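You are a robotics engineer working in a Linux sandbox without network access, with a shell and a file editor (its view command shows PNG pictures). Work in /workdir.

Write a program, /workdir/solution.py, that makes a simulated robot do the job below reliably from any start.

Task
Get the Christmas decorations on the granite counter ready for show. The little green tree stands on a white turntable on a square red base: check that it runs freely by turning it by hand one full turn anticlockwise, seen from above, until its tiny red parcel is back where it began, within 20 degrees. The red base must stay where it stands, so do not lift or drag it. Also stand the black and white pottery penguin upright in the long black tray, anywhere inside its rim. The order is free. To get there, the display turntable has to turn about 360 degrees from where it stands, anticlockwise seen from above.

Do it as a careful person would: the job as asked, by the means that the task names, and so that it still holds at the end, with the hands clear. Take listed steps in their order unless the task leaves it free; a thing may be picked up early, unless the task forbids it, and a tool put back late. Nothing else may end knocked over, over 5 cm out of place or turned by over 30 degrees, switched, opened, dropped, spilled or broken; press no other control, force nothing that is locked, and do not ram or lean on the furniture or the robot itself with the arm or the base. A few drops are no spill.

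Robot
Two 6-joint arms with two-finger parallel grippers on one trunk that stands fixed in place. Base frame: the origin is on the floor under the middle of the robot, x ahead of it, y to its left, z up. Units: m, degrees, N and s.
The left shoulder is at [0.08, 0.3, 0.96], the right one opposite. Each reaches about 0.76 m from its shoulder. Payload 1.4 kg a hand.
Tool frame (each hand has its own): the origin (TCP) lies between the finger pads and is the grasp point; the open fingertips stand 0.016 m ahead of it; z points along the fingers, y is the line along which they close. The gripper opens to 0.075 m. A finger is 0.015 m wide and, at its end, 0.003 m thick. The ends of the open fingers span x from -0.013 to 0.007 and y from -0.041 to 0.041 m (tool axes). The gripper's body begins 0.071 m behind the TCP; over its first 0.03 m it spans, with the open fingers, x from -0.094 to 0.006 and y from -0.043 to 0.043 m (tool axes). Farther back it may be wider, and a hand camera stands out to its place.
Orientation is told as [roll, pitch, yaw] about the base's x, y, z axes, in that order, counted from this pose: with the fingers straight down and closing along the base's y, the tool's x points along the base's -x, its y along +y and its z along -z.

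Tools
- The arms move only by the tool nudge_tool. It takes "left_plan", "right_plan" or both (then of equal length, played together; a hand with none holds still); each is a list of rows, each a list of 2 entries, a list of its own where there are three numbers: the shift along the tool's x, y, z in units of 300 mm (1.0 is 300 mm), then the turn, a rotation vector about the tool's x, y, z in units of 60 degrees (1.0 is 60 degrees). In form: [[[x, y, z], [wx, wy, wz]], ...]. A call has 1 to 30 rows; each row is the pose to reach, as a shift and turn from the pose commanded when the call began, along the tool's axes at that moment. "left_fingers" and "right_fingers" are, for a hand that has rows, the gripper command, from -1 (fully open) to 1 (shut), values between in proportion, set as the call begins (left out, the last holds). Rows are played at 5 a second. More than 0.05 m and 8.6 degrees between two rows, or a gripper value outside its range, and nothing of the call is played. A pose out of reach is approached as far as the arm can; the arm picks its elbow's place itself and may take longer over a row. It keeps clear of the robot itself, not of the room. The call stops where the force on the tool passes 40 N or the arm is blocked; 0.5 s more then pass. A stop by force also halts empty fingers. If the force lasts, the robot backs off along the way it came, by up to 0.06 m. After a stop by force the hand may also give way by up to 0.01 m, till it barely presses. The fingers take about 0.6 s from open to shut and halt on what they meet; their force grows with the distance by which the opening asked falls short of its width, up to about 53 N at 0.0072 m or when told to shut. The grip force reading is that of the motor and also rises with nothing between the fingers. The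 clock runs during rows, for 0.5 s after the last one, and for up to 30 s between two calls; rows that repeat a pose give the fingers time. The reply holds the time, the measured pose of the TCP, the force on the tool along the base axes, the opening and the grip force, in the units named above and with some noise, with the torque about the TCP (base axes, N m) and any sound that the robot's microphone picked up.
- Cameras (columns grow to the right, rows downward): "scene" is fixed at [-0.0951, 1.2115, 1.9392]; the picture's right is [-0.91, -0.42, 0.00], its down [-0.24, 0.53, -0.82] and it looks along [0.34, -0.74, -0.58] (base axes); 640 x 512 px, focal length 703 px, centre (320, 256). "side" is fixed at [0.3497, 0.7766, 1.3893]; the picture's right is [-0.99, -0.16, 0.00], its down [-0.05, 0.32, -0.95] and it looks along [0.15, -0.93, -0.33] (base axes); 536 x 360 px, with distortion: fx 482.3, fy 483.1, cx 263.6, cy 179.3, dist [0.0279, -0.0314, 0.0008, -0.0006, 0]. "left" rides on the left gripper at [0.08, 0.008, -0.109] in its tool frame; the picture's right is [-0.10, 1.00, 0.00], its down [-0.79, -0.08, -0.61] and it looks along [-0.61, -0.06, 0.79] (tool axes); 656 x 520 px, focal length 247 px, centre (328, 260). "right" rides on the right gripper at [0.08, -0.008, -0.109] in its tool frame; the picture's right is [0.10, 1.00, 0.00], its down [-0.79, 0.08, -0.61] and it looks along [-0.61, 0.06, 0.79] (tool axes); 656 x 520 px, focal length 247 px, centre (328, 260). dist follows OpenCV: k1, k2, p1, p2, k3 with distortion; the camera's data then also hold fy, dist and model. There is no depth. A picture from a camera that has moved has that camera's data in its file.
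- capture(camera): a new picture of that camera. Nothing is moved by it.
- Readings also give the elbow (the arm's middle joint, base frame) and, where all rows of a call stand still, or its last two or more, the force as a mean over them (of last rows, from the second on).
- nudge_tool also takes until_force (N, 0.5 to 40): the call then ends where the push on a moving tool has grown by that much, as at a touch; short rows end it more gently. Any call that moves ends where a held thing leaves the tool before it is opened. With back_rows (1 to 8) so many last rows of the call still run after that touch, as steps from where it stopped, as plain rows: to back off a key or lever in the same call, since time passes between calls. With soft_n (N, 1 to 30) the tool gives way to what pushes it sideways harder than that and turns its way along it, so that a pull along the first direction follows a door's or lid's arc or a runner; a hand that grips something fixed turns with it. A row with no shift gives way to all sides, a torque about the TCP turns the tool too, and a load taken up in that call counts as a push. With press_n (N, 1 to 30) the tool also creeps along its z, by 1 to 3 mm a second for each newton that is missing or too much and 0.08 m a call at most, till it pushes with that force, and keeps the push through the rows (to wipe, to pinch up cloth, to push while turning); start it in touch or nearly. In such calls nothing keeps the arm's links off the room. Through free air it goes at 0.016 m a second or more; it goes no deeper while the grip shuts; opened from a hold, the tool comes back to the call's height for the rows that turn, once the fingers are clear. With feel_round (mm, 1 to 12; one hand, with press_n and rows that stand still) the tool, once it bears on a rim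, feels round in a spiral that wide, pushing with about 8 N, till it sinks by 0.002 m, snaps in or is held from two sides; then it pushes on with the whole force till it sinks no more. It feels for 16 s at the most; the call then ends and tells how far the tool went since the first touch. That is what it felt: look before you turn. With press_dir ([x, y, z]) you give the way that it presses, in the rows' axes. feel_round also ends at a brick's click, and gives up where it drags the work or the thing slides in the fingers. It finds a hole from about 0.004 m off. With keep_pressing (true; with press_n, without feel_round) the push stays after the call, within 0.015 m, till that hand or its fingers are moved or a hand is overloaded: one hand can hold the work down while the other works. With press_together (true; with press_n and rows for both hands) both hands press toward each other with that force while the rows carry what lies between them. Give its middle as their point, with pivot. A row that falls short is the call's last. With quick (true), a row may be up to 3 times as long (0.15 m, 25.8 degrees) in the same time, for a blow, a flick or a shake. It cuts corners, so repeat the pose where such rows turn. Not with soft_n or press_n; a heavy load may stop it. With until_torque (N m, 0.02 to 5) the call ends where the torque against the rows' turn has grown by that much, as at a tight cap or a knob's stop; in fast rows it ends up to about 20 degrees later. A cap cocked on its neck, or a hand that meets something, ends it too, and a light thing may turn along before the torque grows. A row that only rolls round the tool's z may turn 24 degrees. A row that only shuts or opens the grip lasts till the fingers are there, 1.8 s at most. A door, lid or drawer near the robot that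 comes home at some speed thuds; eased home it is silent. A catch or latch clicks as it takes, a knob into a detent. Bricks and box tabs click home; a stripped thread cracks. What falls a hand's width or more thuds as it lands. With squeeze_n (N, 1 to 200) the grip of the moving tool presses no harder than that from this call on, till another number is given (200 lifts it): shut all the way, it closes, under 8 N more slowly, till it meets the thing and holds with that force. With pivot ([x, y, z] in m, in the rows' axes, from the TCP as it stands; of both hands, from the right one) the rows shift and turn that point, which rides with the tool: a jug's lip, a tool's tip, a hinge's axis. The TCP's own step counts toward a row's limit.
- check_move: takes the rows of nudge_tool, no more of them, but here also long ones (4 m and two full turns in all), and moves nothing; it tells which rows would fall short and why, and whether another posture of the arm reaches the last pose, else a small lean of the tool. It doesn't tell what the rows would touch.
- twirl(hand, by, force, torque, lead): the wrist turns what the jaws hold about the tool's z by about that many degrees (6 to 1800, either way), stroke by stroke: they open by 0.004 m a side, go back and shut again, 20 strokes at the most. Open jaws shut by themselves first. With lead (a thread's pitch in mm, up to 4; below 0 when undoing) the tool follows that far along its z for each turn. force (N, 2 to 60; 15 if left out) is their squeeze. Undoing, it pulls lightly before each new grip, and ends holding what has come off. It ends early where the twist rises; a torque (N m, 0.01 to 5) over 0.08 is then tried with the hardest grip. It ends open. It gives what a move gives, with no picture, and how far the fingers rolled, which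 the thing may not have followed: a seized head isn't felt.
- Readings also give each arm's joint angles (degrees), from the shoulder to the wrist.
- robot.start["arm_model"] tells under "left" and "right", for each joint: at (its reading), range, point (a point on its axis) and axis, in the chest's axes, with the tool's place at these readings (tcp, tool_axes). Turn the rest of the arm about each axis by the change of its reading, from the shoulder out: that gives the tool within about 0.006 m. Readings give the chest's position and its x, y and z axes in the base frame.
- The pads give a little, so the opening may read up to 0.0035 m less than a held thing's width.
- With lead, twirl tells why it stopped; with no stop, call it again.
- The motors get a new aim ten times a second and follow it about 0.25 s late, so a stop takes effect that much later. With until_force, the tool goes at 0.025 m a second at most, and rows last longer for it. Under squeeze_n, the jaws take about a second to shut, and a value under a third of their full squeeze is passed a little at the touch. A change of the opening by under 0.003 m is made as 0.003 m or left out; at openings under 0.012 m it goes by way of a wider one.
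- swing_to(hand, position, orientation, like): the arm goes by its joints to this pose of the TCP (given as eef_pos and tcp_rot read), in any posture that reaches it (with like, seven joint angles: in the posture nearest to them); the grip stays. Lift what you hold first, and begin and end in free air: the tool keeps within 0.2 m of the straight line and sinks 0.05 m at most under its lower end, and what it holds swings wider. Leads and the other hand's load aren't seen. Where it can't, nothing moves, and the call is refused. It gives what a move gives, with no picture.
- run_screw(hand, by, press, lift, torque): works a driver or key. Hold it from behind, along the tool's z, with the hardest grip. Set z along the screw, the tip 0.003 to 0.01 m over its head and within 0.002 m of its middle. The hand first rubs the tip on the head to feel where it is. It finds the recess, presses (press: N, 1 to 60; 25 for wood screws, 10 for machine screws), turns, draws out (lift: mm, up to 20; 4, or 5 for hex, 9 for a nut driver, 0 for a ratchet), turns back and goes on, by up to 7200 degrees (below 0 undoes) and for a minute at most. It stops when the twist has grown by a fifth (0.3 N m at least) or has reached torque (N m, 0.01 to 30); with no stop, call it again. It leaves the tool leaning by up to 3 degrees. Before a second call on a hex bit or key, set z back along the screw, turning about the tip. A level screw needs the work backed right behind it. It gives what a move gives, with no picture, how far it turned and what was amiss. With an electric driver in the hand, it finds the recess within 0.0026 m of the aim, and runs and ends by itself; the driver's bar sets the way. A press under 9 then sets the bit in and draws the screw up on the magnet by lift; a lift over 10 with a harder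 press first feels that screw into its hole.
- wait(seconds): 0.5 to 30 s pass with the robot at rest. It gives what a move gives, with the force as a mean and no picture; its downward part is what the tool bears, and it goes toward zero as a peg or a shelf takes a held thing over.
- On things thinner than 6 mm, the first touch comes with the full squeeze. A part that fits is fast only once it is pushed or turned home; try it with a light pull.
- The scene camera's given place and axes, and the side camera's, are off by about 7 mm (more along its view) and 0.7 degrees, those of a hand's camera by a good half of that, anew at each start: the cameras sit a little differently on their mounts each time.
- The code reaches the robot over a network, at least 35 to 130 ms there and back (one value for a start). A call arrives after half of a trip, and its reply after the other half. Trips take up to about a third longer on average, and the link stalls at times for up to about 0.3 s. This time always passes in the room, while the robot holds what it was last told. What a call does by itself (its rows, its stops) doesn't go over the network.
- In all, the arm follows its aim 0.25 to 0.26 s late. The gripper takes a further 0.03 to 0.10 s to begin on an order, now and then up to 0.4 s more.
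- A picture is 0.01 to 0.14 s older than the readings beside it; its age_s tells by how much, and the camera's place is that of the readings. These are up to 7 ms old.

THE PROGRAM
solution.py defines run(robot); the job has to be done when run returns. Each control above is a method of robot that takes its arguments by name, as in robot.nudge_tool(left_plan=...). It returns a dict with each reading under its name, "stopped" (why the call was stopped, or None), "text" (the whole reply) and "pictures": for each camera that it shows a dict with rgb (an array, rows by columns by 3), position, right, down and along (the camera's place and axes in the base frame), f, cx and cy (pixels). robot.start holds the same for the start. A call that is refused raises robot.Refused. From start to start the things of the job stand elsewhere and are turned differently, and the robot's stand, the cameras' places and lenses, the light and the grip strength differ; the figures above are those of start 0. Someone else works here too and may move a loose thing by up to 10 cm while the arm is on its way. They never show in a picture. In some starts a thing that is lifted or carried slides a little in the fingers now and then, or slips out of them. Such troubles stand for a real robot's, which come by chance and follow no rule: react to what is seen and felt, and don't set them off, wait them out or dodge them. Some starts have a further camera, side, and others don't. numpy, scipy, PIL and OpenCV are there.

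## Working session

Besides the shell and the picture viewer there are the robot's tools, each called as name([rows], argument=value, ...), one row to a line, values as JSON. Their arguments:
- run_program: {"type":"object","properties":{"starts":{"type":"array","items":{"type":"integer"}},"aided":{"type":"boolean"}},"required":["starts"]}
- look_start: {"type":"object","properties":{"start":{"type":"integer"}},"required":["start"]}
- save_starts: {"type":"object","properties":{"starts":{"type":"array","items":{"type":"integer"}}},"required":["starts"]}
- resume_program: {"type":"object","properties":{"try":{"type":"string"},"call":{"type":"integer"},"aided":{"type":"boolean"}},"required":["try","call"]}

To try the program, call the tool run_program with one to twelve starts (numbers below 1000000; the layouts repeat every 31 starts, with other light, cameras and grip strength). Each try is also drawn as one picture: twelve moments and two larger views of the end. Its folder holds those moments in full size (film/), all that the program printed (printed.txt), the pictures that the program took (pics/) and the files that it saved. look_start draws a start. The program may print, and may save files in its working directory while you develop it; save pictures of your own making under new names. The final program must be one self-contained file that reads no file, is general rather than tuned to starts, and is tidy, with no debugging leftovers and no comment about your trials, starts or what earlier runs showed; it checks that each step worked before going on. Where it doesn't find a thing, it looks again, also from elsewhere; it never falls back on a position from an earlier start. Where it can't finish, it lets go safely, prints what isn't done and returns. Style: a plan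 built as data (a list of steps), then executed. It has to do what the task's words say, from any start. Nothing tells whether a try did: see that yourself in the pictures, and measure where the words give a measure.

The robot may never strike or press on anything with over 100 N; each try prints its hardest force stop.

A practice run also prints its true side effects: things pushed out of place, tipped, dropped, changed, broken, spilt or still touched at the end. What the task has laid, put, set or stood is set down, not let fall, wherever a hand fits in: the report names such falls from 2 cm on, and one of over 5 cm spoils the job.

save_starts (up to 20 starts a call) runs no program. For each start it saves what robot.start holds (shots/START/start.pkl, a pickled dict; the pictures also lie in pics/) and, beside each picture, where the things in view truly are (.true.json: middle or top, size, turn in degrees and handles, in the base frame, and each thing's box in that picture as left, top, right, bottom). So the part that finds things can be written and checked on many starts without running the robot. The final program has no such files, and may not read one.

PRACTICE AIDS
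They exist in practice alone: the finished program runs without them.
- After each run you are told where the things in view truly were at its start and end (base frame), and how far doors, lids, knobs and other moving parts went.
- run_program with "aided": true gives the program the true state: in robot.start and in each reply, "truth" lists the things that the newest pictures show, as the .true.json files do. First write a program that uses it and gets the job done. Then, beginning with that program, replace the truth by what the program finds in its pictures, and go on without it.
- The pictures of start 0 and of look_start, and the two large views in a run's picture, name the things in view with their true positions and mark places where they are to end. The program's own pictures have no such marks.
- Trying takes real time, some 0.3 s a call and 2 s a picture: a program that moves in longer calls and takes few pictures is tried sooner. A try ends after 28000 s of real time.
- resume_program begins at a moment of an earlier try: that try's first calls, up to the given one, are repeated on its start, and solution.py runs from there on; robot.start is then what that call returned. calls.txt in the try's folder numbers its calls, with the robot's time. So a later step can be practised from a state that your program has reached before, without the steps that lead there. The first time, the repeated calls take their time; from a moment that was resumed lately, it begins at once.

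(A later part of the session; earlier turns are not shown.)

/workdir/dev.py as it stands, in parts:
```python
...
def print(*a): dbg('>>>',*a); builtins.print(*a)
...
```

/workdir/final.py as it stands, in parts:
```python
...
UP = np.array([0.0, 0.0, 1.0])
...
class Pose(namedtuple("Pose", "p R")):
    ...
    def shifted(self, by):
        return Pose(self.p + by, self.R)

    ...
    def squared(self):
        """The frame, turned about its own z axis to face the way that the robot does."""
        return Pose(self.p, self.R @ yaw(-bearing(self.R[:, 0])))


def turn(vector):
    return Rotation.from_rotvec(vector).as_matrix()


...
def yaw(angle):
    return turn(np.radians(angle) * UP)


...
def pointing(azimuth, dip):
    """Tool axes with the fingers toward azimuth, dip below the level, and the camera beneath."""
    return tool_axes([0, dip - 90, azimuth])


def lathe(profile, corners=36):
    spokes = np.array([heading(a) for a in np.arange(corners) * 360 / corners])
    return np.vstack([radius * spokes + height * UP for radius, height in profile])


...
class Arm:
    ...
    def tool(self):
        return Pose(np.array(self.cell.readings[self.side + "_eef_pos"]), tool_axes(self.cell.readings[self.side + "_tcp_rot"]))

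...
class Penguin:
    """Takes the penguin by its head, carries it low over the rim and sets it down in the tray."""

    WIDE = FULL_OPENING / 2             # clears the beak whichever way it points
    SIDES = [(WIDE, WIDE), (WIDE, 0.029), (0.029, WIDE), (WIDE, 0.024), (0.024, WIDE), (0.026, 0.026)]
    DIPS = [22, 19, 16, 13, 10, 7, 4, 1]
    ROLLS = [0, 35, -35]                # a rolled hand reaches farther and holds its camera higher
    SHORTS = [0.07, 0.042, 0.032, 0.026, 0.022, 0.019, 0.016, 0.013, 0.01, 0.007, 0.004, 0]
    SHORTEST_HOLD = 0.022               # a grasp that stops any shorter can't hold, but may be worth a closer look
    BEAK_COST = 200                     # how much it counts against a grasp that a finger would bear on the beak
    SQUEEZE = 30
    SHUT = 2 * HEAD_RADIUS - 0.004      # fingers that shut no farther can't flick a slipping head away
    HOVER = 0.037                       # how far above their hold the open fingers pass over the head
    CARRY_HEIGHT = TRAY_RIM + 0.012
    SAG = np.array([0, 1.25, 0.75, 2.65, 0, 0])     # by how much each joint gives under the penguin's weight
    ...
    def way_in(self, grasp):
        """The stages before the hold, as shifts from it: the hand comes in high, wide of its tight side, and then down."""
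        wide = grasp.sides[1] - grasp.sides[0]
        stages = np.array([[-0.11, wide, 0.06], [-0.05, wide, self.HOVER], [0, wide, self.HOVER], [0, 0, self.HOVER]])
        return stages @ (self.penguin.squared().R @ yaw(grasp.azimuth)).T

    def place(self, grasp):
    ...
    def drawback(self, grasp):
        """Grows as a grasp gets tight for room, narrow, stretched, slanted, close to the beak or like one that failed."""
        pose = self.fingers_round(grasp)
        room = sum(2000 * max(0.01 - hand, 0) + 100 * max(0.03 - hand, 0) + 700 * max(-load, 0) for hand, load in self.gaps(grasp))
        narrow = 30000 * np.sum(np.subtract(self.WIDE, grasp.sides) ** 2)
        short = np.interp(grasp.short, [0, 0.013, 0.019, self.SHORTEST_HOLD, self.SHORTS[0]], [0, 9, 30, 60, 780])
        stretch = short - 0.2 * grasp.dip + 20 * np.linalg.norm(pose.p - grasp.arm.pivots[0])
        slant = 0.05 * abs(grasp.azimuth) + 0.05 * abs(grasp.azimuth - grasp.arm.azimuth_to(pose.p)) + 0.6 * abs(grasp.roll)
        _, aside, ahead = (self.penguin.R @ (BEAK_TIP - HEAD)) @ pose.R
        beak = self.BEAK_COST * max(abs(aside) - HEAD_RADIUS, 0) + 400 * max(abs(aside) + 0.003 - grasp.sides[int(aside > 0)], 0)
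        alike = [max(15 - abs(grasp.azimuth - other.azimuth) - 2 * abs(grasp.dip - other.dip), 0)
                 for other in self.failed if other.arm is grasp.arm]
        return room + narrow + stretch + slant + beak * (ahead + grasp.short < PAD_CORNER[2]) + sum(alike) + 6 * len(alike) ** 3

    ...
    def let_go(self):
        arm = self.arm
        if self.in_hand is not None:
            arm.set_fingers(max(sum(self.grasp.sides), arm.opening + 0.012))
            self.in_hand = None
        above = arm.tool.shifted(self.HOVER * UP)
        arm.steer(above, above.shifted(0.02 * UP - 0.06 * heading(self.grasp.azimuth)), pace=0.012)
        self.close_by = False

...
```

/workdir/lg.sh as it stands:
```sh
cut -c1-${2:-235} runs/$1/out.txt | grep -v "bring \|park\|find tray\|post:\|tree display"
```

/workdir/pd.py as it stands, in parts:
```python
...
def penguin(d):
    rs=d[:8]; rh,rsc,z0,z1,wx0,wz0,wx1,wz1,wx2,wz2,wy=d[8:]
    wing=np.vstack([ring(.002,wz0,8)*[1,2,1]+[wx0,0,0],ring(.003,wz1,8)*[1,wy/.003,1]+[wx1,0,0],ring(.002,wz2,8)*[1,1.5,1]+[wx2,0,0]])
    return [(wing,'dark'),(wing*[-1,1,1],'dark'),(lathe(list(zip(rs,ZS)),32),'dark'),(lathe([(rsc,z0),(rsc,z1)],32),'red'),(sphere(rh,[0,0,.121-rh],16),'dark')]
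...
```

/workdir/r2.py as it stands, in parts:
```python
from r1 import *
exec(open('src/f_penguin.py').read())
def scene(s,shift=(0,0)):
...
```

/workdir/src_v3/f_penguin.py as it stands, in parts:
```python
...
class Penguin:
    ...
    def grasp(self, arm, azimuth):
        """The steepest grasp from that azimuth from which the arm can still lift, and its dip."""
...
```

```bash
cd /workdir && sh lg.sh 076_start6 200 | grep -v "set_down\|let_go" | head -34; echo; sh lg.sh 077_start254 200 | grep -v "set_down\|let_go"
```

```text
RESUMED 020_start6 55.2
    find penguin: [0.8926 0.0589 0.8568] tilt 5 q 0.33 l 0.35 yaw 171 head in tool [-216.5  108.9  541.5] | true None None None
    GRASP left az -30 dip 1 roll 35 short 0.019 gaps [ 16.  14.  12.   8. 105.  18.] sides (0.029, 0.0375) penguin [ 0.7655 -0.0073  0.8998] yaw 170 place [0.5462 0.0618 0.9207] post [-0.078 -0.059  0
    find penguin: [ 0.7606 -0.0072  0.8972] tilt 4 q 0.85 l 0.62 yaw -142 head in tool [-145.5   52.7  373.4] | true None None None
    GRASP left az -30 dip 1 roll 35 short 0.019 gaps [16. 12. 10.  8. 96. 18.] sides (0.026, 0.026) penguin [ 0.7661 -0.0083  0.8948] yaw 219 place [0.5512 0.0734 0.9158] post [-0.09  -0.054  0.006]
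#8 t=94.5 approach l at [0.6665 0.0493 1.0723] dip 24 az -30 lag [-3.2 -0.6  4. ] [-0.1 -0.   0.2] F [-6.2, 1.3, -1.8] w 0.0524 g 0.2 el 48.3 
    find penguin: [ 0.7687 -0.0036  0.9139] tilt 3 q 0.84 l 0.50 yaw -144 head in tool [  6.    1.6 133.8] | true None None None
    GRASP left az -30 dip 1 roll 35 short 0.019 gaps [16. 12. 10.  8. 97. 17.] sides (0.026, 0.026) penguin [ 0.7687 -0.0036  0.9139] yaw 216 place [0.5535 0.0783 0.9305] post [-0.09  -0.054  0.006]
#10 t=103.2 approach l at [0.7129 0.0232 1.0528] dip 5 az -30 lag [-1.2  0.1  8. ] [-0.1 -0.7  0.1] F [-0.5, -0.2, 1.2] w 0.0524 g 0.1 el 60.1 
    follow penguin: [ 0.7745 -0.0035  0.9164] tilt 3 q 0.71 l 0.38 yaw -143 head in tool [ 28.1 -11.9  74. ] | true None None None
    GRASP left az -30 dip 1 roll 35 short 0.022 gaps [17. 12. 11.  8. 97. 18.] sides (0.026, 0.026) penguin [ 0.7745 -0.0035  0.9164] yaw 217 place [0.5591 0.0785 0.9298] post [-0.09  -0.054  0.004]
#12 t=107.7 approach l at [0.7472 0.0058 1.0581] dip 4 az -30 lag [-0.   1.6  6.2] [-0.4 -0.4 -0.4] F [-2.0, 0.9, 0.8] w 0.0524 g 0.1 el 30.8 
    follow penguin: [ 0.7761 -0.0057  0.9195] tilt 3 q 0.75 l 0.36 yaw -143 head in tool [ 30.4 -18.5  38.1] | true None None None
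    GRASP left az -30 dip 1 roll 35 short 0.026 gaps [17. 13. 13.  8. 97. 18.] sides (0.026, 0.026) penguin [ 0.7761 -0.0057  0.9195] yaw 217 place [0.5608 0.0763 0.9334] post [-0.09  -0.054  0.004]
>>> Approach: the penguin is out of the left arm's reach.
    find penguin: [0.9262 0.0666 0.8463] tilt 2 q 0.65 l 0.42 yaw -124 head in tool [-241.6  114.2  567.4] | true None None None
    GRASP left az -30 dip 1 roll 35 short 0.019 gaps [ 16.  13.  12.   8. 104.  18.] sides (0.029, 0.0375) penguin [ 0.764  -0.0079  0.9005] yaw 221 place [0.5462 0.0621 0.9209] post [-0.081 -0.059  0
    find penguin: [ 0.7637 -0.0055  0.8976] tilt 3 q 0.85 l 0.63 yaw -138 head in tool [-146.2   52.3  374.5] | true None None None
    GRASP left az -30 dip 1 roll 35 short 0.019 gaps [16. 12. 10.  8. 97. 18.] sides (0.026, 0.026) penguin [ 0.7667 -0.0069  0.8947] yaw 220 place [0.5508 0.0735 0.9162] post [-0.09  -0.055  0.006]
#23 t=164.3 approach l at [0.668  0.0488 1.0724] dip 24 az -30 lag [-2.2 -2.   4.1] [-0.2 -0.2  0.2] F [-1.1, 0.3, -0.3] w 0.0524 g 0.0 el 47.7 
    find penguin: [ 0.7691 -0.0038  0.9143] tilt 3 q 0.85 l 0.55 yaw -144 head in tool [  6.5   0.9 132. ] | true None None None
    GRASP left az -30 dip 1 roll 35 short 0.019 gaps [16. 12. 10.  8. 98. 17.] sides (0.026, 0.026) penguin [ 0.7691 -0.0038  0.9143] yaw 216 place [0.5528 0.0771 0.9298] post [-0.091 -0.055  0.006]
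#25 t=171.8 approach l at [0.7116 0.0243 1.0521] dip 5 az -30 lag [-2.   0.8  7.3] [ 0.2 -0.1  0.2] F [-3.8, 1.6, 0.3] w 0.0524 g 0.0 el 60.8 
    follow penguin: [ 0.7751 -0.0034  0.9163] tilt 3 q 0.69 l 0.32 yaw -143 head in tool [ 27.2 -11.3  75.9] | true None None None
    GRASP left az -30 dip 1 roll 35 short 0.022 gaps [17. 12. 12.  8. 97. 18.] sides (0.026, 0.026) penguin [ 0.7751 -0.0034  0.9163] yaw 217 place [0.5587 0.0775 0.9294] post [-0.091 -0.055  0.004]
#27 t=176.3 approach l at [0.7464 0.0064 1.0603] dip 4 az -30 lag [-1.1  1.8  8.6] [-0.6 -0.4 -0.2] F [-0.3, 1.1, 1.3] w 0.0524 g 0.1 el 31.8 
    follow penguin: [ 0.7758 -0.0054  0.9194] tilt 3 q 0.72 l 0.35 yaw -143 head in tool [ 32.4 -19.8  38.6] | true None None None
    GRASP left az -30 dip 1 roll 35 short 0.026 gaps [17. 14. 14.  8. 97. 18.] sides (0.026, 0.026) penguin [ 0.7758 -0.0054  0.9194] yaw 217 place [0.5595 0.0755 0.9338] post [-0.091 -0.055  0.004]
>>> Approach: the penguin is out of the left arm's reach.
    find penguin: [0.9174 0.0627 0.851 ] tilt 1 q 0.60 l 0.43 yaw -120 head in tool [-234.9  112.5  558.8] | true None None None
    GRASP left az -24 dip 1 roll 35 short 0.019 gaps [ 20.  29.  11.   8. 104.  19.] sides (0.029, 0.0375) penguin [ 0.7639 -0.008   0.9009] yaw 222 place [0.546  0.0615 0.921 ] post [-0.081 -0.06   0
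    find penguin: [ 0.7604 -0.007   0.897 ] tilt 4 q 0.86 l 0.56 yaw -142 head in tool [-143.9   56.3  375.3] | true None None None
    GRASP left az -12 dip 1 roll -35 short 0.019 gaps [ -3.  91.  10.   8. 132.  11.] sides (0.026, 0.026) penguin [ 0.766  -0.0076  0.8951] yaw 219 place [0.5502 0.0377 0.9144] post [-0.09  -0.054  0
#38 t=233.4 approach l at [0.6496 0.0062 1.071 ] dip 24 az -12 lag [-3.9 -3.   3.4] [-0.  -0.1 -0.8] F [-6.5, 3.0, -1.8] w 0.0519 g 0.1 el 47.1 

RESUMED 073_start254 158.1
    find penguin: [0.9053 0.066  0.8544] tilt 4 q 0.73 l 0.94 yaw -147 head in tool [-232.1  113.4  552.4] | true None None None
    GRASP left az -24 dip 1 roll 35 short 0.013 gaps [ 17.  33.  11.   8. 106.  25.] sides (0.0375, 0.0375) penguin [ 0.7591 -0.0007  0.9012] yaw 209 place [0.5451 0.0615 0.9209] post [-0.079 -0.068  
    find penguin: [0.7678 0.0019 0.8967] tilt 4 q 1.00 l 0.88 yaw -158 head in tool [-152.    61.7  376.9] | true None None None
    GRASP left az -24 dip 1 roll 35 short 0.016 gaps [20. 25. 15.  8. 98. 27.] sides (0.029, 0.0375) penguin [0.7647 0.0018 0.8969] yaw 201 place [0.55   0.0741 0.9182] post [-0.083 -0.065  0.004]
#8 t=207.5 approach l at [0.6683 0.0546 1.0745] dip 24 az -23 lag [-2.3 -1.2  2.4] [ 0.  -0.1  0.3] F [-6.4, 3.2, -2.6] w 0.0664 g 0.1 el 46.1 
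    find penguin: [0.7654 0.0052 0.9134] tilt 4 q 0.88 l 0.54 yaw -159 head in tool [  1.6 -11.6 129.6] | true None None None
    GRASP left az -24 dip 1 roll 35 short 0.016 gaps [20. 25. 15.  8. 99. 26.] sides (0.029, 0.0375) penguin [0.7654 0.0052 0.9134] yaw 201 place [0.5504 0.0779 0.9302] post [-0.083 -0.064  0.003]
#10 t=214.4 approach l at [0.7153 0.0355 1.0526] dip 6 az -24 lag [-1.4 -0.3  5.6] [-0. -0. -0.] F [3.7, -1.9, 1.5] w 0.0664 g 0.1 el 59.8 
    follow penguin: [0.7703 0.0062 0.9164] tilt 3 q 0.85 l 0.30 yaw -159 head in tool [ 19.9 -21.9  69.7] | true None None None
    GRASP left az -24 dip 1 roll 35 short 0.016 gaps [20. 25. 15.  8. 99. 26.] sides (0.029, 0.0375) penguin [0.7703 0.0062 0.9164] yaw 201 place [0.5551 0.0791 0.929 ] post [-0.083 -0.064  0.002]
#12 t=218.6 approach l at [0.7528 0.0203 1.0628] dip 4 az -24 lag [-0.5 -1.4  8.6] [-0.3 -0.5 -0.2] F [-0.6, -0.2, 1.9] w 0.0664 g 0.1 el 27.3 
    follow penguin: [0.774  0.0066 0.9191] tilt 3 q 0.89 l 0.38 yaw -159 head in tool [ 29.3 -29.5  31.5] | true None None None
    GRASP left az -24 dip 1 roll 35 short 0.019 gaps [21. 26. 16.  8. 99. 26.] sides (0.029, 0.0375) penguin [0.774  0.0066 0.9191] yaw 201 place [0.5588 0.0796 0.9306] post [-0.083 -0.064  0.001]
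#14 t=223.3 reach_head l at [0.7599 0.0118 1.0324] dip 2 az -24 lag [-0.8  0.4  7.9] [-0.2 -0.5  0. ] F [-2.8, 0.4, 0.5] w 0.0664 g 0.0 el 29.2 
    follow penguin: [0.7755 0.0036 0.9199] tilt 3 q 0.76 l 0.32 yaw -159 head in tool [ 6.7 -9.4 21.9] | true None None None
#16 t=227.5 reach_head l at [0.7591 0.0106 1.0318] dip 2 az -24 lag [-1.8  0.9 10.4] [-0.2 -0.5  0.1] F [-5.1, 2.8, 1.4] w 0.0664 g 0.0 el 29.8 
    follow penguin: [0.775  0.0029 0.92  ] tilt 3 q 0.76 l 0.34 yaw -159 head in tool [ 6.6 -8.4 21.9] | true None None None
#18 t=230.7 grip l at [0.76   0.0093 1.0297] dip 2 az -24 lag [-0.9 -0.4  8.3] [-0.4 -0.9 -0.2] F [-2.9, 1.3, 1.2] w 0.0396 g 20.0 el 29.9 
    follow penguin: [0.7738 0.0063 0.9217] tilt 4 q 0.71 l 0.49 yaw -163 head in tool [ 8.2 -0.2 21.2] | true None None None
#20 t=234.4 lift/bring_foot l at [0.7485 0.0133 1.0758] dip 0 az -24 lag [  3.1   1.5 -21.3] [ 1.   2.3 -0. ] F [-0.4, -0.5, -0.2] w 0.0356 g 0.1 el 32.3 stopped in row 13 (left hand): the held thing 
>>> Lift: the left arm fell short (stopped in row 13 (left hand): the held thing left the tool; the commanded pose is now the measured one).
    find penguin: [0.7452 0.0099 0.9009] tilt 3 q 0.94 l 0.93 yaw -154 head in tool [-158.5   96.5  399. ] | true None None None
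    GRASP left az -36 dip 4 roll 0 short 0.007 gaps [  7.  15.  16.   8. 106.  33.] sides (0.0375, 0.0375) penguin [0.7418 0.0087 0.9015] yaw 207 place [0.5447 0.0617 0.921 ] post [-0.063 -0.077  0.00
    find penguin: [0.7417 0.0124 0.9002] tilt 5 q 0.99 l 0.87 yaw -160 head in tool [-130.8   60.9  356.1] | true None None None
    GRASP left az -30 dip 1 roll 0 short 0.004 gaps [ 2. 50. 10.  8. 98. 35.] sides (0.0375, 0.0375) penguin [0.746  0.011  0.8981] yaw 199 place [0.5496 0.0743 0.9179] post [-0.063 -0.075  0.001]
#31 t=297.2 approach l at [0.6572 0.0589 1.07  ] dip 24 az -30 lag [-3.4 -0.7  4.5] [-0.2  0.1  0.3] F [-6.6, 2.0, -3.4] w 0.0751 g 0.0 el 49.1 
    find penguin: [0.7472 0.0127 0.9152] tilt 3 q 0.91 l 0.56 yaw -162 head in tool [  5.7   3.8 119.5] | true None None None
    GRASP left az -30 dip 1 roll 0 short 0.004 gaps [  2.  50.  10.   8. 100.  34.] sides (0.0375, 0.0375) penguin [0.7472 0.0127 0.9152] yaw 198 place [0.5505 0.0764 0.9298] post [-0.063 -0.075  0.00
#33 t=305.1 approach l at [0.7054 0.0342 1.0567] dip 4 az -30 lag [-1.2 -0.6 10.7] [-0.2 -0.8 -0.1] F [1.1, -0.6, 1.7] w 0.0751 g 0.1 el 61.8 
    follow penguin: [0.7525 0.0149 0.9171] tilt 2 q 0.88 l 0.29 yaw -162 head in tool [34.6  5.6 57.1] | true None None None
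    GRASP left az -30 dip 1 roll 0 short 0.004 gaps [  2.  50.  10.   8. 100.  34.] sides (0.0375, 0.0375) penguin [0.7525 0.0149 0.9171] yaw 198 place [0.5556 0.0787 0.9277] post [-0.063 -0.075  0.  
#35 t=309.7 approach l at [0.7458 0.0168 1.0652] dip 3 az -30 lag [ 0.7  2.6 13.1] [-0.6 -1.2 -0.1] F [1.6, -0.3, 2.1] w 0.0751 g 0.1 el 29.4 
    follow penguin: [0.7584 0.0114 0.9202] tilt 2 q 0.65 l 0.19 yaw -160 head in tool [43.5 -2.6 15.9] | true None None None
    GRASP left az -30 dip 1 roll 0 short 0.004 gaps [  2.  50.  10.   8. 100.  33.] sides (0.0375, 0.0375) penguin [0.7584 0.0114 0.9202] yaw 200 place [0.5613 0.0755 0.923 ] post [-0.063 -0.074 -0.00
#37 t=314.4 reach_head l at [0.753  0.0117 1.0269] dip 1 az -30 lag [-0.4  0.9 16.6] [-0.5 -1.2  0. ] F [-3.2, 0.3, 2.1] w 0.0751 g 0.0 el 37.0 
    follow penguin: [0.7547 0.0137 0.9198] tilt 4 q 0.79 l 0.32 yaw -162 head in tool [ 6.4 -0.4  6.2] | true None None None
#39 t=318.0 grip l at [0.7537 0.0114 1.0275] dip 1 az -30 lag [ 0.3  0.6 17.2] [-0.6 -1.5  0. ] F [-3.1, 1.4, 2.2] w 0.041 g 30.5 el 37.0 
    follow penguin: [0.755  0.0133 0.9199] tilt 3 q 0.71 l 0.33 yaw -162 head in tool [ 6.9 -0.4  5.3] | true None None None
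#41 t=322.1 lift/bring_foot l at [0.7475 0.0139 1.095 ] dip -4 az -30 lag [  2.3  -1.5 -14.3] [0.3 1.1 0. ] F [1.8, -0.6, 0.9] w 0.0351 g 0.0 el 31.1 stopped in row 15 (left hand): the held thing left
>>> Lift: the left arm fell short (stopped in row 15 (left hand): the held thing left the tool; the commanded pose is now the measured one).
    find penguin: [0.7363 0.0103 0.9033] tilt 4 q 0.97 l 0.90 yaw -155 head in tool [-150.4   98.6  394.3] | true None None None
    GRASP left az -36 dip 4 roll 0 short 0.004 gaps [  4.  12.  19.   8. 106.  35.] sides (0.0375, 0.0375) penguin [0.7378 0.0119 0.9022] yaw 205 place [0.5453 0.0619 0.921 ] post [-0.06  -0.081  0.00
    find penguin: [0.7449 0.0159 0.898 ] tilt 5 q 0.93 l 0.84 yaw -159 head in tool [-130.6   66.5  358.6] | true None None None
    GRASP left az -30 dip 1 roll 0 short 0 gaps [ 2. 48. 13.  8. 98. 39.] sides (0.0375, 0.0375) penguin [0.7412 0.0158 0.899 ] yaw 200 place [0.5498 0.0743 0.918 ] post [-0.059 -0.079  0.001]
#52 t=382.7 approach l at [0.6573 0.0623 1.0701] dip 24 az -30 lag [-1.6 -0.5  5.4] [-0.4 -0.3  0.2] F [1.1, -1.2, 1.5] w 0.0745 g 0.1 el 51.0 
    find penguin: [0.7431 0.0176 0.9156] tilt 3 q 0.89 l 0.54 yaw -161 head in tool [  8.2   3.4 115.5] | true None None None
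    GRASP left az -30 dip 1 roll 0 short 0 gaps [  2.  48.  13.   8. 100.  37.] sides (0.0375, 0.0375) penguin [0.7431 0.0176 0.9156] yaw 199 place [0.5515 0.0765 0.9304] post [-0.059 -0.079  0.002]
#54 t=390.5 approach l at [0.7048 0.0377 1.0554] dip 5 az -30 lag [-1.1  1.   9.2] [-0.2 -0.7  0.1] F [-6.4, 2.8, 0.4] w 0.0745 g 0.0 el 62.6 
    follow penguin: [0.7481 0.0197 0.9166] tilt 2 q 0.86 l 0.32 yaw -161 head in tool [33.9  4.9 53.5] | true None None None
    GRASP left az -30 dip 1 roll 0 short 0 gaps [ 2. 48. 12.  8. 99. 37.] sides (0.0375, 0.0375) penguin [0.7481 0.0197 0.9166] yaw 199 place [0.5563 0.0787 0.9275] post [-0.059 -0.079  0.001]
#56 t=395.0 approach l at [0.7466 0.0186 1.0601] dip 3 az -30 lag [0.3 2.3 8.6] [-0.6 -0.4  0. ] F [-1.5, 1.1, 0.0] w 0.0745 g 0.1 el 29.6 
    follow penguin: [0.7543 0.0161 0.9209] tilt 2 q 0.65 l 0.28 yaw -160 head in tool [37.9 -1.6 10.8] | true None None None
    GRASP left az -30 dip 1 roll 0 short 0 gaps [  2.  48.  12.   8. 100.  37.] sides (0.0375, 0.0375) penguin [0.7543 0.0161 0.9209] yaw 200 place [0.5623 0.0754 0.9243] post [-0.059 -0.079 -0.001]
#58 t=398.9 reach_head l at [0.7528 0.0151 1.0262] dip 1 az -30 lag [-0.5  1.4 15.3] [-0.5 -0.9  0.1] F [-4.5, 1.4, 1.4] w 0.0745 g 0.1 el 37.9 
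    follow penguin: [0.7497 0.0167 0.92  ] tilt 3 q 0.76 l 0.29 yaw -161 head in tool [ 5.5 -2.9  2. ] | true None None None
#60 t=402.4 grip l at [0.7529 0.014  1.0265] dip 1 az -30 lag [-0.4  0.3 15.6] [-0.5 -1.1  0. ] F [-4.2, 1.8, 0.9] w 0.0412 g 30.7 el 37.4 
    follow penguin: [0.7498 0.0173 0.9204] tilt 3 q 0.69 l 0.24 yaw -161 head in tool [ 5.5 -0.5  1.1] | true None None None
#62 t=406.4 lift/bring_foot l at [0.7489 0.0165 1.0582] dip 1 az -30 lag [  2.6   0.1 -49.7] [ 2.1  5.5 -0.1] F [6.2, -1.7, -3.0] w 0.0412 g 30.7 el 32.0 
    follow penguin: [0.7452 0.0197 0.9523] tilt 3 q 0.63 l 0.18 yaw -161 head in tool [ 5.2 -0.5  0.5] | true None None None
#64 t=412.5 carry/bring_foot l at [0.5604 0.072  1.0608] dip 1 az -30 lag [  0.2   0.4 -32.1] [ 2.   4.8 -0.4] F [4.4, -0.1, -2.4] w 0.0412 g 30.8 el 115.1 
    follow penguin: [0.5572 0.0752 0.9547] tilt 3 q 0.70 l 0.31 yaw -161 head in tool [ 5.5 -0.4  1.1] | true None None None
    follow penguin: [0.5608 0.074  0.923 ] tilt 2 q 0.70 l 0.24 yaw -161 head in tool [ 5.5 -0.5  1.2] | true None None None
    find penguin: [0.5414 0.0678 0.908 ] tilt 6 q 0.92 l 0.70 yaw -162 head in tool [ -15.5 -154.8  234.2] | true None None None
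>>> The penguin stands in the tray, 3 mm from its middle line.
TRUTH None
```

```bash
cd /workdir && python - <<'E'
p='src/f_penguin.py'; s=open(p).read()
def rep(a,b):
    global s
    assert s.count(a)==1,a
    s=s.replace(a,b)
rep('''    DIPS = [22, 19, 16, 13, 10, 7, 4, 1]
''','''    DIPS = [22, 19, 16, 13, 10, 7, 4, 1, -2, -5]
''')
rep('''        return stages @ (self.penguin.squared().R @ yaw(grasp.azimuth)).T
''','''        return stages @ (self.penguin.squared().R @ banked(grasp.azimuth, grasp.roll)).T
''')
rep('''        above = arm.tool.shifted(self.HOVER * UP)
''','''        above = arm.tool.shifted(self.HOVER * banked(self.grasp.azimuth, self.grasp.roll) @ UP)
''')
rep(''' + 0.6 * abs(grasp.roll)
''','''
        roll = 0.6 * abs(grasp.roll) + 15 * (self.close_by and grasp.roll != self.grasp.roll)
''')
rep('''return room + narrow + stretch + slant + beak *''','''return room + narrow + stretch + slant + roll + beak *''')
open(p,'w').write(s)
p='src/a_geometry.py'; s=open(p).read()
rep('''def lathe(''','''def banked(azimuth, roll):
    """The axes ahead, aside and up, facing azimuth and rolled about the first."""
    return yaw(azimuth) @ turn(np.radians([roll, 0, 0]))


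def lathe(''')
open(p,'w').write(s)
E
sh mk.sh xx.py; python - <<'E'
exec(open('/workdir/final.py').read())
np.set_printoptions(precision=3,suppress=True)
print((pointing(20,0)@yaw(35)), banked(20,35),sep='\n')
E
```

```text
[[-0.196 -0.28   0.94 ]
 [ 0.539  0.77   0.342]
 [-0.819  0.574 -0.   ]]
[[ 0.94  -0.28   0.196]
 [ 0.342  0.77  -0.539]
 [ 0.     0.574  0.819]]
```

resume_program(try="020_start6", call=11)

```text
start 6: the program ran to its end; ended at 178 s after 40 calls; force stops 0; side effects: none; picture: runs/078_start6/film.png
truly, at the start (base frame, m): display turntable middle [0.55, 0.267, 1.014], turned to 0.0 degrees (shut 0.0, open 360.0); pottery penguin middle [0.678, 0.005, 0.994], turned -160.0 degrees; black tray top [0.55, -0.047, 0.938], turned -90.0 degrees; left stocking holder middle [0.245, -0.49, 0.893], turned -90.0 degrees; turning display switch middle [0.545, 0.331, 0.958], slid to 0.0 (shut 0.0, open 0.01); turning tree display middle [0.55, 0.268, 0.959], turned -90.0 degrees; stocking loop middle [0.21, -0.491, 0.844], turned -91.0 degrees; long black tray middle [0.55, -0.047, 0.945], turned -90.0 degrees; tall cookie tin middle [0.6, 0.512, 1.048], turned -90.0 degrees; left christmas stocking middle [0.212, -0.488, 0.558], its own corners [[0.249, -0.392, 0.457], [0.196, -0.53, 0.342], [0.167, -0.602, 0.735], [0.212, -0.488, 0.821]], 20% lying open
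truly, at the end (base frame, m): display turntable middle [0.55, 0.267, 1.014], turned to 0.0 degrees (shut 0.0, open 360.0); pottery penguin middle [0.546, 0.04, 0.998], turned -142.0 degrees; black tray top [0.55, -0.047, 0.938], turned -90.0 degrees; turning tree display middle [0.55, 0.268, 0.959], turned -90.0 degrees; turning display switch middle [0.545, 0.331, 0.958], slid to 0.0 (shut 0.0, open 0.01); left stocking holder middle [0.245, -0.49, 0.893], turned -90.0 degrees; long black tray middle [0.55, -0.047, 0.945], turned -90.0 degrees; stocking loop middle [0.21, -0.491, 0.844], turned -91.0 degrees; tall cookie tin middle [0.6, 0.512, 1.048], turned -90.0 degrees; cookie tin lid middle [0.6, 0.512, 1.155], turned -90.0 degrees
truly, parts that move: display turntable turns from 0 (shut) to 360 (open) degrees: 0 at the start, 0 to 0 on the way, 0 at the end; turning display switch slides from 0 (shut) to 10 (open) mm: 0 at the start, 0 to 0 on the way, 0 at the end
The penguin stands in the tray, 6 mm from its middle line.
```

resume_program(try="036_start88", call=11)

```text
start 88: the program ran to its end; ended at 163 s after 33 calls; force stops 0; side effects: none; picture: runs/079_start88/film.png
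truly, at the start (base frame, m): display turntable middle [0.6, 0.331, 1.014], turned to 0.0 degrees (shut 0.0, open 360.0); pottery penguin middle [0.738, -0.011, 0.994], turned -157.0 degrees; black tray top [0.59, 0.008, 0.938], turned -89.0 degrees; turning tree display middle [0.6, 0.332, 0.959], turned -90.0 degrees; left stocking holder middle [0.295, -0.49, 0.893], turned -90.0 degrees; stocking loop middle [0.26, -0.491, 0.844], turned -91.0 degrees; long black tray middle [0.59, 0.008, 0.945], turned -89.0 degrees; tall cookie tin middle [0.65, 0.577, 1.048], turned -90.0 degrees; left christmas stocking middle [0.262, -0.488, 0.558], its own corners [[0.299, -0.392, 0.457], [0.246, -0.53, 0.342], [0.217, -0.602, 0.735], [0.262, -0.488, 0.821]], 20% lying open; near cupboard left door middle [0.543, 0.448, 0.509], turned to 0.0 degrees (shut 0.0, open 88.0); near cupboard right door middle [0.543, -0.07, 0.509], turned to 0.0 degrees (shut 0.0, open 88.0)
truly, at the end (base frame, m): display turntable middle [0.6, 0.331, 1.014], turned to 0.0 degrees (shut 0.0, open 360.0); pottery penguin middle [0.594, 0.05, 0.998], turned -158.0 degrees; black tray top [0.59, 0.008, 0.938], turned -89.0 degrees; left stocking holder middle [0.295, -0.49, 0.893], turned -90.0 degrees; turning tree display middle [0.6, 0.332, 0.959], turned -90.0 degrees; stocking loop middle [0.26, -0.491, 0.844], turned -91.0 degrees; long black tray middle [0.59, 0.008, 0.945], turned -89.0 degrees
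truly, parts that move: display turntable turns from 0 (shut) to 360 (open) degrees: 0 at the start, 0 to 0 on the way, 0 at the end; near cupboard left door turns from 0 (shut) to 88 (open) degrees: 0 at the start, 0 to 0 on the way, 0 at the end; near cupboard right door turns from 0 (shut) to 88 (open) degrees: 0 at the start, 0 to 0 on the way, 0 at the end
The penguin stands in the tray, 15 mm from its middle line.
```

```bash
cd /workdir && sh lg.sh 078_start6 200 | grep -v "lower"; echo; sh lg.sh 079_start88 200 | grep -v "lower"
```

```text
RESUMED 020_start6 55.2
    find penguin: [0.9262 0.0695 0.8464] tilt 4 q 0.66 l 0.42 yaw -119 head in tool [-243.1  113.8  568.2] | true None None None
    GRASP left az -24 dip -5 roll -35 short 0.013 gaps [  7.  38.   9.   8. 103.  21.] sides (0.0375, 0.029) penguin [ 0.7588 -0.0087  0.9007] yaw 224 place [0.5342 0.0636 0.9308] post [-0.087 -0.063 
    find penguin: [ 0.7668 -0.0065  0.8949] tilt 3 q 0.85 l 0.58 yaw -139 head in tool [-149.5   56.9  392.2] | true None None None
    GRASP left az -12 dip -5 roll -35 short 0.01 gaps [  4.  73.  10.   8. 131.  13.] sides (0.026, 0.026) penguin [ 0.7657 -0.0061  0.894 ] yaw 221 place [0.5489 0.0393 0.914 ] post [-0.086 -0.056  0
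#8 t=101.8 approach l at [0.6629 0.0406 1.0555] dip 24 az -12 lag [-5.  -1.8  1.9] [ 0.6  0.3 -0.5] F [-5.9, 2.0, -2.8] w 0.0524 g 0.1 el 52.8 
    find penguin: [ 0.7707 -0.0005  0.9126] tilt 3 q 0.88 l 0.50 yaw -142 head in tool [  3.5 -23.4 125.8] | true None None None
    GRASP left az -12 dip -5 roll -35 short 0.01 gaps [  4.  73.  10.   8. 132.  13.] sides (0.026, 0.026) penguin [ 0.7707 -0.0005  0.9126] yaw 218 place [0.5536 0.0452 0.9275] post [-0.086 -0.056  0
#10 t=110.2 approach l at [0.7196 0.0293 1.0441] dip 4 az -12 lag [-3.6 -2.6  7.9] [-0.2 -0.  -0.2] F [-4.2, 0.8, 0.5] w 0.0524 g 0.1 el 60.2 
    follow penguin: [0.7751 0.0012 0.9148] tilt 4 q 0.93 l 0.64 yaw -142 head in tool [31.9 -4.4 66.2] | true None None None
    GRASP left az -12 dip -5 roll -35 short 0.013 gaps [  2.  73.  11.   8. 131.  14.] sides (0.026, 0.026) penguin [0.7751 0.0012 0.9148] yaw 218 place [0.5579 0.0467 0.9285] post [-0.086 -0.056  0.0
#12 t=114.9 approach l at [0.7577 0.0219 1.0532] dip 2 az -12 lag [-3.2 -3.   9.6] [-0.4 -0.6  0.2] F [0.7, -1.3, 1.6] w 0.0524 g 0.1 el 30.5 
    follow penguin: [0.7772 0.0013 0.918 ] tilt 4 q 0.87 l 0.67 yaw -142 head in tool [39.6 -0.2 29. ] | true None None None
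    GRASP left az -12 dip -5 roll -35 short 0.016 gaps [ -1.  73.  11.   8. 131.  14.] sides (0.026, 0.026) penguin [0.7772 0.0013 0.918 ] yaw 218 place [0.56   0.0469 0.9311] post [-0.086 -0.056  0. 
#14 t=119.6 reach_head l at [0.7638 0.003  1.0247] dip -3 az -12 lag [-0.   3.3 18.6] [-0.5 -0.9 -0.1] F [-4.8, 3.3, 2.4] w 0.0524 g 0.0 el 33.0 
    follow penguin: [ 0.776  -0.004   0.9179] tilt 5 q 0.73 l 0.36 yaw -143 head in tool [10.8 -3.6 19.8] | true None None None
#16 t=125.0 reach_head l at [0.7643 0.0009 1.0261] dip -4 az -12 lag [ 1.5  4.6 22.2] [-0.9 -1.7  0.1] F [-6.0, 4.4, 2.4] w 0.0524 g 0.1 el 32.6 
    follow penguin: [ 0.7761 -0.0042  0.9178] tilt 5 q 0.72 l 0.49 yaw -143 head in tool [11.3 -0.9 19.2] | true None None None
#18 t=130.6 reach_head l at [ 0.7656 -0.0016  1.0271] dip -4 az -12 lag [ 1.8  5.3 24.6] [-0.9 -2.  -0.1] F [-0.6, 1.8, 3.0] w 0.0524 g 0.1 el 29.6 
    follow penguin: [ 0.7761 -0.0048  0.9181] tilt 5 q 0.74 l 0.41 yaw -143 head in tool [10.9  1.2 17.6] | true None None None
#20 t=133.1 grip l at [ 0.7651 -0.0024  1.0277] dip -4 az -12 lag [ 1.3  4.5 25.2] [-1.1 -2.3  0.2] F [-1.8, 1.4, 2.6] w 0.0396 g 25.0 el 30.6 
    follow penguin: [ 0.7757 -0.0045  0.9182] tilt 5 q 0.72 l 0.39 yaw -143 head in tool [12.3  0.1 16.8] | true None None None
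#22 t=137.1 lift/bring_foot l at [0.7581 0.0021 1.0481] dip -3 az -12 lag [  5.1  -0.  -49.2] [2.4 5.2 0.5] F [1.5, -1.1, -4.3] w 0.0396 g 24.5 el 32.8 
    follow penguin: [0.7661 0.0012 0.9389] tilt 7 q 0.76 l 0.41 yaw -143 head in tool [11.7  0.1 18.1] | true None None None
#24 t=139.8 lift/bring_foot l at [0.7538 0.0033 1.0676] dip -3 az -12 lag [  5.9   0.9 -53.5] [2.9 6.  0.3] F [0.8, 0.1, -4.9] w 0.0396 g 25.2 el 32.7 
    follow penguin: [0.7617 0.002  0.9582] tilt 7 q 0.80 l 0.38 yaw -144 head in tool [11.9  0.6 19. ] | true None None None
#26 t=146.0 carry/bring_foot l at [0.5458 0.0487 1.0619] dip -4 az -12 lag [  2.4   0.2 -32.2] [ 3.   4.9 -0.3] F [4.9, -1.1, -1.6] w 0.0396 g 25.3 el 119.8 
    follow penguin: [0.5567 0.0477 0.9527] tilt 6 q 0.76 l 0.35 yaw -143 head in tool [11.3  1.1 18.9] | true None None None
#28 t=149.7 set_down l at [0.5445 0.0474 1.0443] dip -3 az -12 lag [ -0.8   1.6 -20.2] [ 2.8  3.6 -0.1] F [0.3, 0.7, 0.3] w 0.0396 g 25.5 el 121.5 
    follow penguin: [0.559  0.0454 0.9212] tilt 5 q 0.65 l 0.19 yaw -142 head in tool [11.2  0.6 18.6] | true None None None
#36 t=163.0 let_go l at [0.5451 0.0468 1.0296] dip -5 az -12 lag [-0.1 -0.3 -0.4] [ 0.1 -0.1 -0.1] F [0.2, 0.5, -0.7] w 0.0517 g 0.1 el 123.5 
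#37 t=166.8 let_go l at [0.4905 0.0813 1.0789] dip -5 az -12 lag [ 3.3 -0.6  0.8] [-0.6 -0.3 -0.1] F [3.8, -1.7, -1.0] w 0.0517 g 0.0 el 133.9 
    find penguin: [0.5377 0.0371 0.9063] tilt 6 q 0.74 l 0.54 yaw -142 head in tool [ -12.  -191.2  233.6] | true None None None
>>> The penguin stands in the tray, 6 mm from its middle line.
TRUTH None

RESUMED 036_start88 51.4
    find penguin: [ 0.7927 -0.0097  0.957 ] tilt 1 q 0.98 l 0.59 yaw -150 head in tool [-229.9   75.9  378.8] | true None None None
    GRASP left az -18 dip -2 roll -35 short 0.016 gaps [  5. 113.  11.   8. 197.  13.] sides (0.029, 0.0375) penguin [ 0.77   -0.0192  0.962 ] yaw 209 place [0.6136 0.0316 0.9599] post [-0.007 -0.057 
    find penguin: [ 0.738  -0.0039  0.9078] tilt 5 q 0.90 l 0.81 yaw -157 head in tool [-64.   13.7 335.7] | true None None None
    GRASP left az -36 dip 13 roll 0 short 0.01 gaps [ 10.  92.   5.   8. 154.  20.] sides (0.024, 0.0375) penguin [ 0.7298 -0.0027  0.9159] yaw 202 place [0.5918 0.0974 0.9214] post [-0.011 -0.051 -0.
#8 t=104.5 approach l at [0.6416 0.0805 1.0682] dip 22 az -36 lag [-2.7  0.2  1. ] [-0.2  0.6  0.4] F [-6.3, 1.5, -1.2] w 0.0617 g 0.1 el 63.7 
    find penguin: [ 0.7463 -0.0084  0.9158] tilt 4 q 0.94 l 0.62 yaw -157 head in tool [ -6.1 -12.6 152.4] | true None None None
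    GRASP left az -24 dip 4 roll 0 short 0.016 gaps [  6. 146.   5.   8. 191.  15.] sides (0.024, 0.0375) penguin [ 0.7463 -0.0084  0.9158] yaw 203 place [0.6067 0.0534 0.9285] post [-0.011 -0.051 -0.
#10 t=111.7 approach l at [0.7008 0.0296 1.0644] dip 7 az -24 lag [-1.8  2.1  2.6] [ 0.4  0.4 -0.4] F [-5.4, 3.5, -0.8] w 0.0617 g 0.2 el 58.3 
    follow penguin: [ 0.7484 -0.0081  0.9189] tilt 4 q 0.92 l 0.49 yaw -157 head in tool [ 35.7 -19.5  69.9] | true None None None
    GRASP left az -24 dip 4 roll 0 short 0.016 gaps [  6. 146.   5.   8. 191.  15.] sides (0.024, 0.0375) penguin [ 0.7484 -0.0081  0.9189] yaw 203 place [0.6087 0.0537 0.9312] post [-0.011 -0.051 -0.
#12 t=116.0 approach l at [0.7354 0.0156 1.0657] dip 7 az -24 lag [0.3 0.9 9.3] [-0.5 -0.5 -0.2] F [-0.4, 0.8, 0.7] w 0.0617 g 0.2 el 26.7 
    follow penguin: [ 0.7501 -0.0078  0.9217] tilt 4 q 0.87 l 0.52 yaw -157 head in tool [ 38.7 -20.   34.5] | true None None None
    GRASP left az -24 dip 4 roll 0 short 0.019 gaps [  6. 147.   6.   8. 191.  15.] sides (0.024, 0.0375) penguin [ 0.7501 -0.0078  0.9217] yaw 203 place [0.6104 0.054  0.9346] post [-0.011 -0.051 -0.
#14 t=120.9 reach_head l at [ 0.7403 -0.      1.0324] dip 7 az -24 lag [-1.3  0.1  5.3] [-0.  -0.   0.3] F [0.5, 0.7, 1.2] w 0.0617 g 0.1 el 29.6 
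    follow penguin: [ 0.7516 -0.0083  0.9236] tilt 4 q 0.76 l 0.83 yaw -157 head in tool [ 5.6 -7.  20.3] | true None None None
#16 t=124.0 grip l at [ 0.7417 -0.0033  1.035 ] dip 6 az -24 lag [ 0.1 -3.2  7.9] [-0.6 -1.  -0.4] F [3.8, -1.9, 1.5] w 0.0406 g 26.9 el 28.2 
    follow penguin: [ 0.7524 -0.0035  0.9239] tilt 4 q 0.77 l 0.69 yaw -158 head in tool [ 8.9  0.4 17. ] | true None None None
#18 t=127.8 lift/bring_foot l at [ 0.7246 -0.0009  1.0545] dip 9 az -23 lag [  2.9   0.3 -48.7] [ 2.4  5.3 -0. ] F [4.9, -1.7, -3.3] w 0.0406 g 26.5 el 32.6 
    follow penguin: [0.73   0.0014 0.9429] tilt 7 q 0.77 l 0.84 yaw -158 head in tool [ 9.1  0.3 17. ] | true None None None
#20 t=130.9 lift/bring_foot l at [0.7189 0.0014 1.0841] dip 7 az -24 lag [  2.8  -1.  -46.1] [2.4 5.6 0. ] F [2.3, -1.5, -2.9] w 0.0406 g 26.4 el 30.0 
    follow penguin: [0.7278 0.0024 0.9726] tilt 5 q 0.79 l 0.75 yaw -158 head in tool [ 9.  0. 17.] | true None None None
#22 t=136.2 carry/bring_foot l at [0.5931 0.0562 1.0676] dip 7 az -24 lag [  0.2   1.2 -35.6] [ 2.4  5.2 -0.3] F [5.3, -2.5, -2.3] w 0.0406 g 26.7 el 99.0 
    follow penguin: [0.6029 0.0574 0.9558] tilt 5 q 0.78 l 0.63 yaw -158 head in tool [ 9.3 -0.4 16.9] | true None None None
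#24 t=140.3 set_down l at [0.5921 0.0561 1.0379] dip 7 az -24 lag [ -4.2   2.4 -17.4] [ 1.5  3.7 -0.2] F [-0.7, -0.4, -0.3] w 0.0406 g 26.2 el 103.6 
    follow penguin: [0.6053 0.0543 0.9252] tilt 4 q 0.75 l 0.58 yaw -158 head in tool [ 9.1 -0.3 16.8] | true None None None
#29 t=147.9 let_go l at [0.5934 0.0544 1.0366] dip 6 az -24 lag [-0.4 -0.1 -0.4] [ 0.  -0.1  0.1] F [-0.3, -0.3, 0.3] w 0.0615 g 0.0 el 104.4 
#30 t=151.9 let_go l at [0.5376 0.0795 1.0913] dip 6 az -24 lag [ 3.1 -1.  -1. ] [-0.1 -0.2 -0.2] F [4.4, -0.9, 0.1] w 0.0615 g 0.1 el 112.0 
    find penguin: [0.5885 0.0525 0.9047] tilt 6 q 0.95 l 0.69 yaw -159 head in tool [ -43.9 -169.7  271.4] | true None None None
>>> The penguin stands in the tray, 15 mm from its middle line.
TRUTH None
```

resume_program(try="073_start262", call=72)

```text
start 262: the program ran to its end; ended at 287 s after 16 calls; force stops 0; side effects: none; picture: runs/080_start262/film.png
truly, at the start (base frame, m): display turntable middle [0.55, 0.327, 1.014], turned to 0.0 degrees (shut 0.0, open 360.0); pottery penguin middle [0.686, 0.021, 0.994], turned 72.0 degrees; black tray top [0.541, 0.051, 0.938], turned 94.0 degrees; left stocking holder middle [0.245, -0.49, 0.893], turned -90.0 degrees; turning tree display middle [0.55, 0.328, 0.959], turned -90.0 degrees; stocking loop middle [0.21, -0.491, 0.844], turned -91.0 degrees; turning display switch middle [0.545, 0.391, 0.958], slid to 0.0 (shut 0.0, open 0.01); long black tray middle [0.541, 0.051, 0.945], turned 94.0 degrees; left christmas stocking middle [0.212, -0.488, 0.558], its own corners [[0.249, -0.392, 0.457], [0.196, -0.53, 0.342], [0.167, -0.602, 0.735], [0.212, -0.488, 0.821]], 20% lying open; tall cookie tin middle [0.6, 0.573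, 1.048], turned -90.0 degrees
truly, at the end (base frame, m): display turntable middle [0.55, 0.331, 1.014], turned to 361.1 degrees (shut 0.0, open 360.0); pottery penguin middle [0.781, -0.01, 0.994], turned 70.0 degrees; black tray top [0.541, 0.051, 0.938], turned 94.0 degrees; turning tree display middle [0.55, 0.331, 0.959], turned -90.0 degrees; turning display switch middle [0.545, 0.394, 0.958], slid to 0.0 (shut 0.0, open 0.01); left stocking holder middle [0.245, -0.49, 0.893], turned -90.0 degrees; long black tray middle [0.541, 0.051, 0.945], turned 94.0 degrees; stocking loop middle [0.21, -0.491, 0.844], turned -91.0 degrees; tall cookie tin middle [0.6, 0.573, 1.048], turned -90.0 degrees; cookie tin lid middle [0.6, 0.573, 1.155], turned -90.0 degrees
truly, parts that move: display turntable turns from 0 (shut) to 360 (open) degrees: 0 at the start, 0 to 366.7 on the way, 361.1 at the end; turning display switch slides from 0 (shut) to 10 (open) mm: 0 at the start, 0 to 0 on the way, 0 at the end
Survey: the penguin is out of reach.
Survey: the penguin is out of reach.
Survey: the penguin is out of reach.
Survey: the penguin is out of reach.
Not done: stand the penguin in the tray.
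```

```bash
cd /workdir && cut -c1-200 runs/080_start262/out.txt | grep -v "bring \|park" | head -20; ls runs/080_start262/pics; python - <<'E'
import cv2,glob,numpy as np
fs=sorted(glob.glob('/workdir/runs/080_start262/pics/*.png'))
ims=[cv2.rotate(cv2.imread(f),cv2.ROTATE_180) for f in fs[-2:]]+[cv2.rotate(cv2.imread('/workdir/runs/073_start262/pics/'+f),cv2.ROTATE_180) for f in ('091_left.png',)]
cv2.imwrite('/workdir/pics/q1.png',np.hstack([cv2.resize(i[60:360,170:520],None,fx=1.7,fy=1.7,interpolation=cv2.INTER_CUBIC) for i in ims]))
E
```

```text
RESUMED 073_start262 191.5
    find penguin: [0.9013 0.0516 0.9664] tilt 2 q 0.58 l 0.18 yaw 21 head in tool [-318.2  107.4  464. ] | true None None None
    find tray: [0.5541 0.0618 0.9768] tilt 1 q 0.54 l 0.57 | true None None None
    find tree display: [0.5699 0.3553 0.9819] tilt 6 q 0.81 l 0.80 tier in tool [-162.5  471.   232.9] | true None None None
>>> Survey: the penguin is out of reach.
    find penguin: [0.9131 0.0562 0.9645] tilt 2 q 0.45 l 0.15 yaw -44 head in tool [-320.3  109.2  476.9] | true None None None
    find tray: [0.5522 0.0611 0.9783] tilt 1 q 0.55 l 0.58 | true None None None
    find tree display: [0.5701 0.3558 0.9819] tilt 6 q 0.82 l 0.80 tier in tool [-159.3  471.6  234.9] | true None None None
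>>> Survey: the penguin is out of reach.
    find penguin: [0.943  0.0685 0.9626] tilt 2 q 0.51 l 0.17 yaw -86 head in tool [-337.7  114.3  503.1] | true None None None
    find tray: [0.5458 0.0616 0.9822] tilt 2 q 0.60 l 0.51 | true None None None
    find tree display: [0.5702 0.3549 0.9825] tilt 6 q 0.80 l 0.81 tier in tool [-159.5  471.   235.4] | true None None None
>>> Survey: the penguin is out of reach.
    find penguin: [0.9398 0.0665 0.9598] tilt 1 q 0.51 l 0.17 yaw -86 head in tool [-339.6  114.3  497.2] | true None None None
    find tray: [0.5515 0.0589 0.9787] tilt 2 q 0.62 l 0.45 | true None None None
    find tree display: [0.5699 0.3549 0.9821] tilt 6 q 0.80 l 0.83 tier in tool [-162.   471.   232.6] | true None None None
>>> Survey: the penguin is out of reach.
>>> Not done: stand the penguin in the tray.
TRUTH None
099_right.json
099_right.png
104_right.json
104_right.png
109_right.json
109_right.png
114_right.json
114_right.png
```

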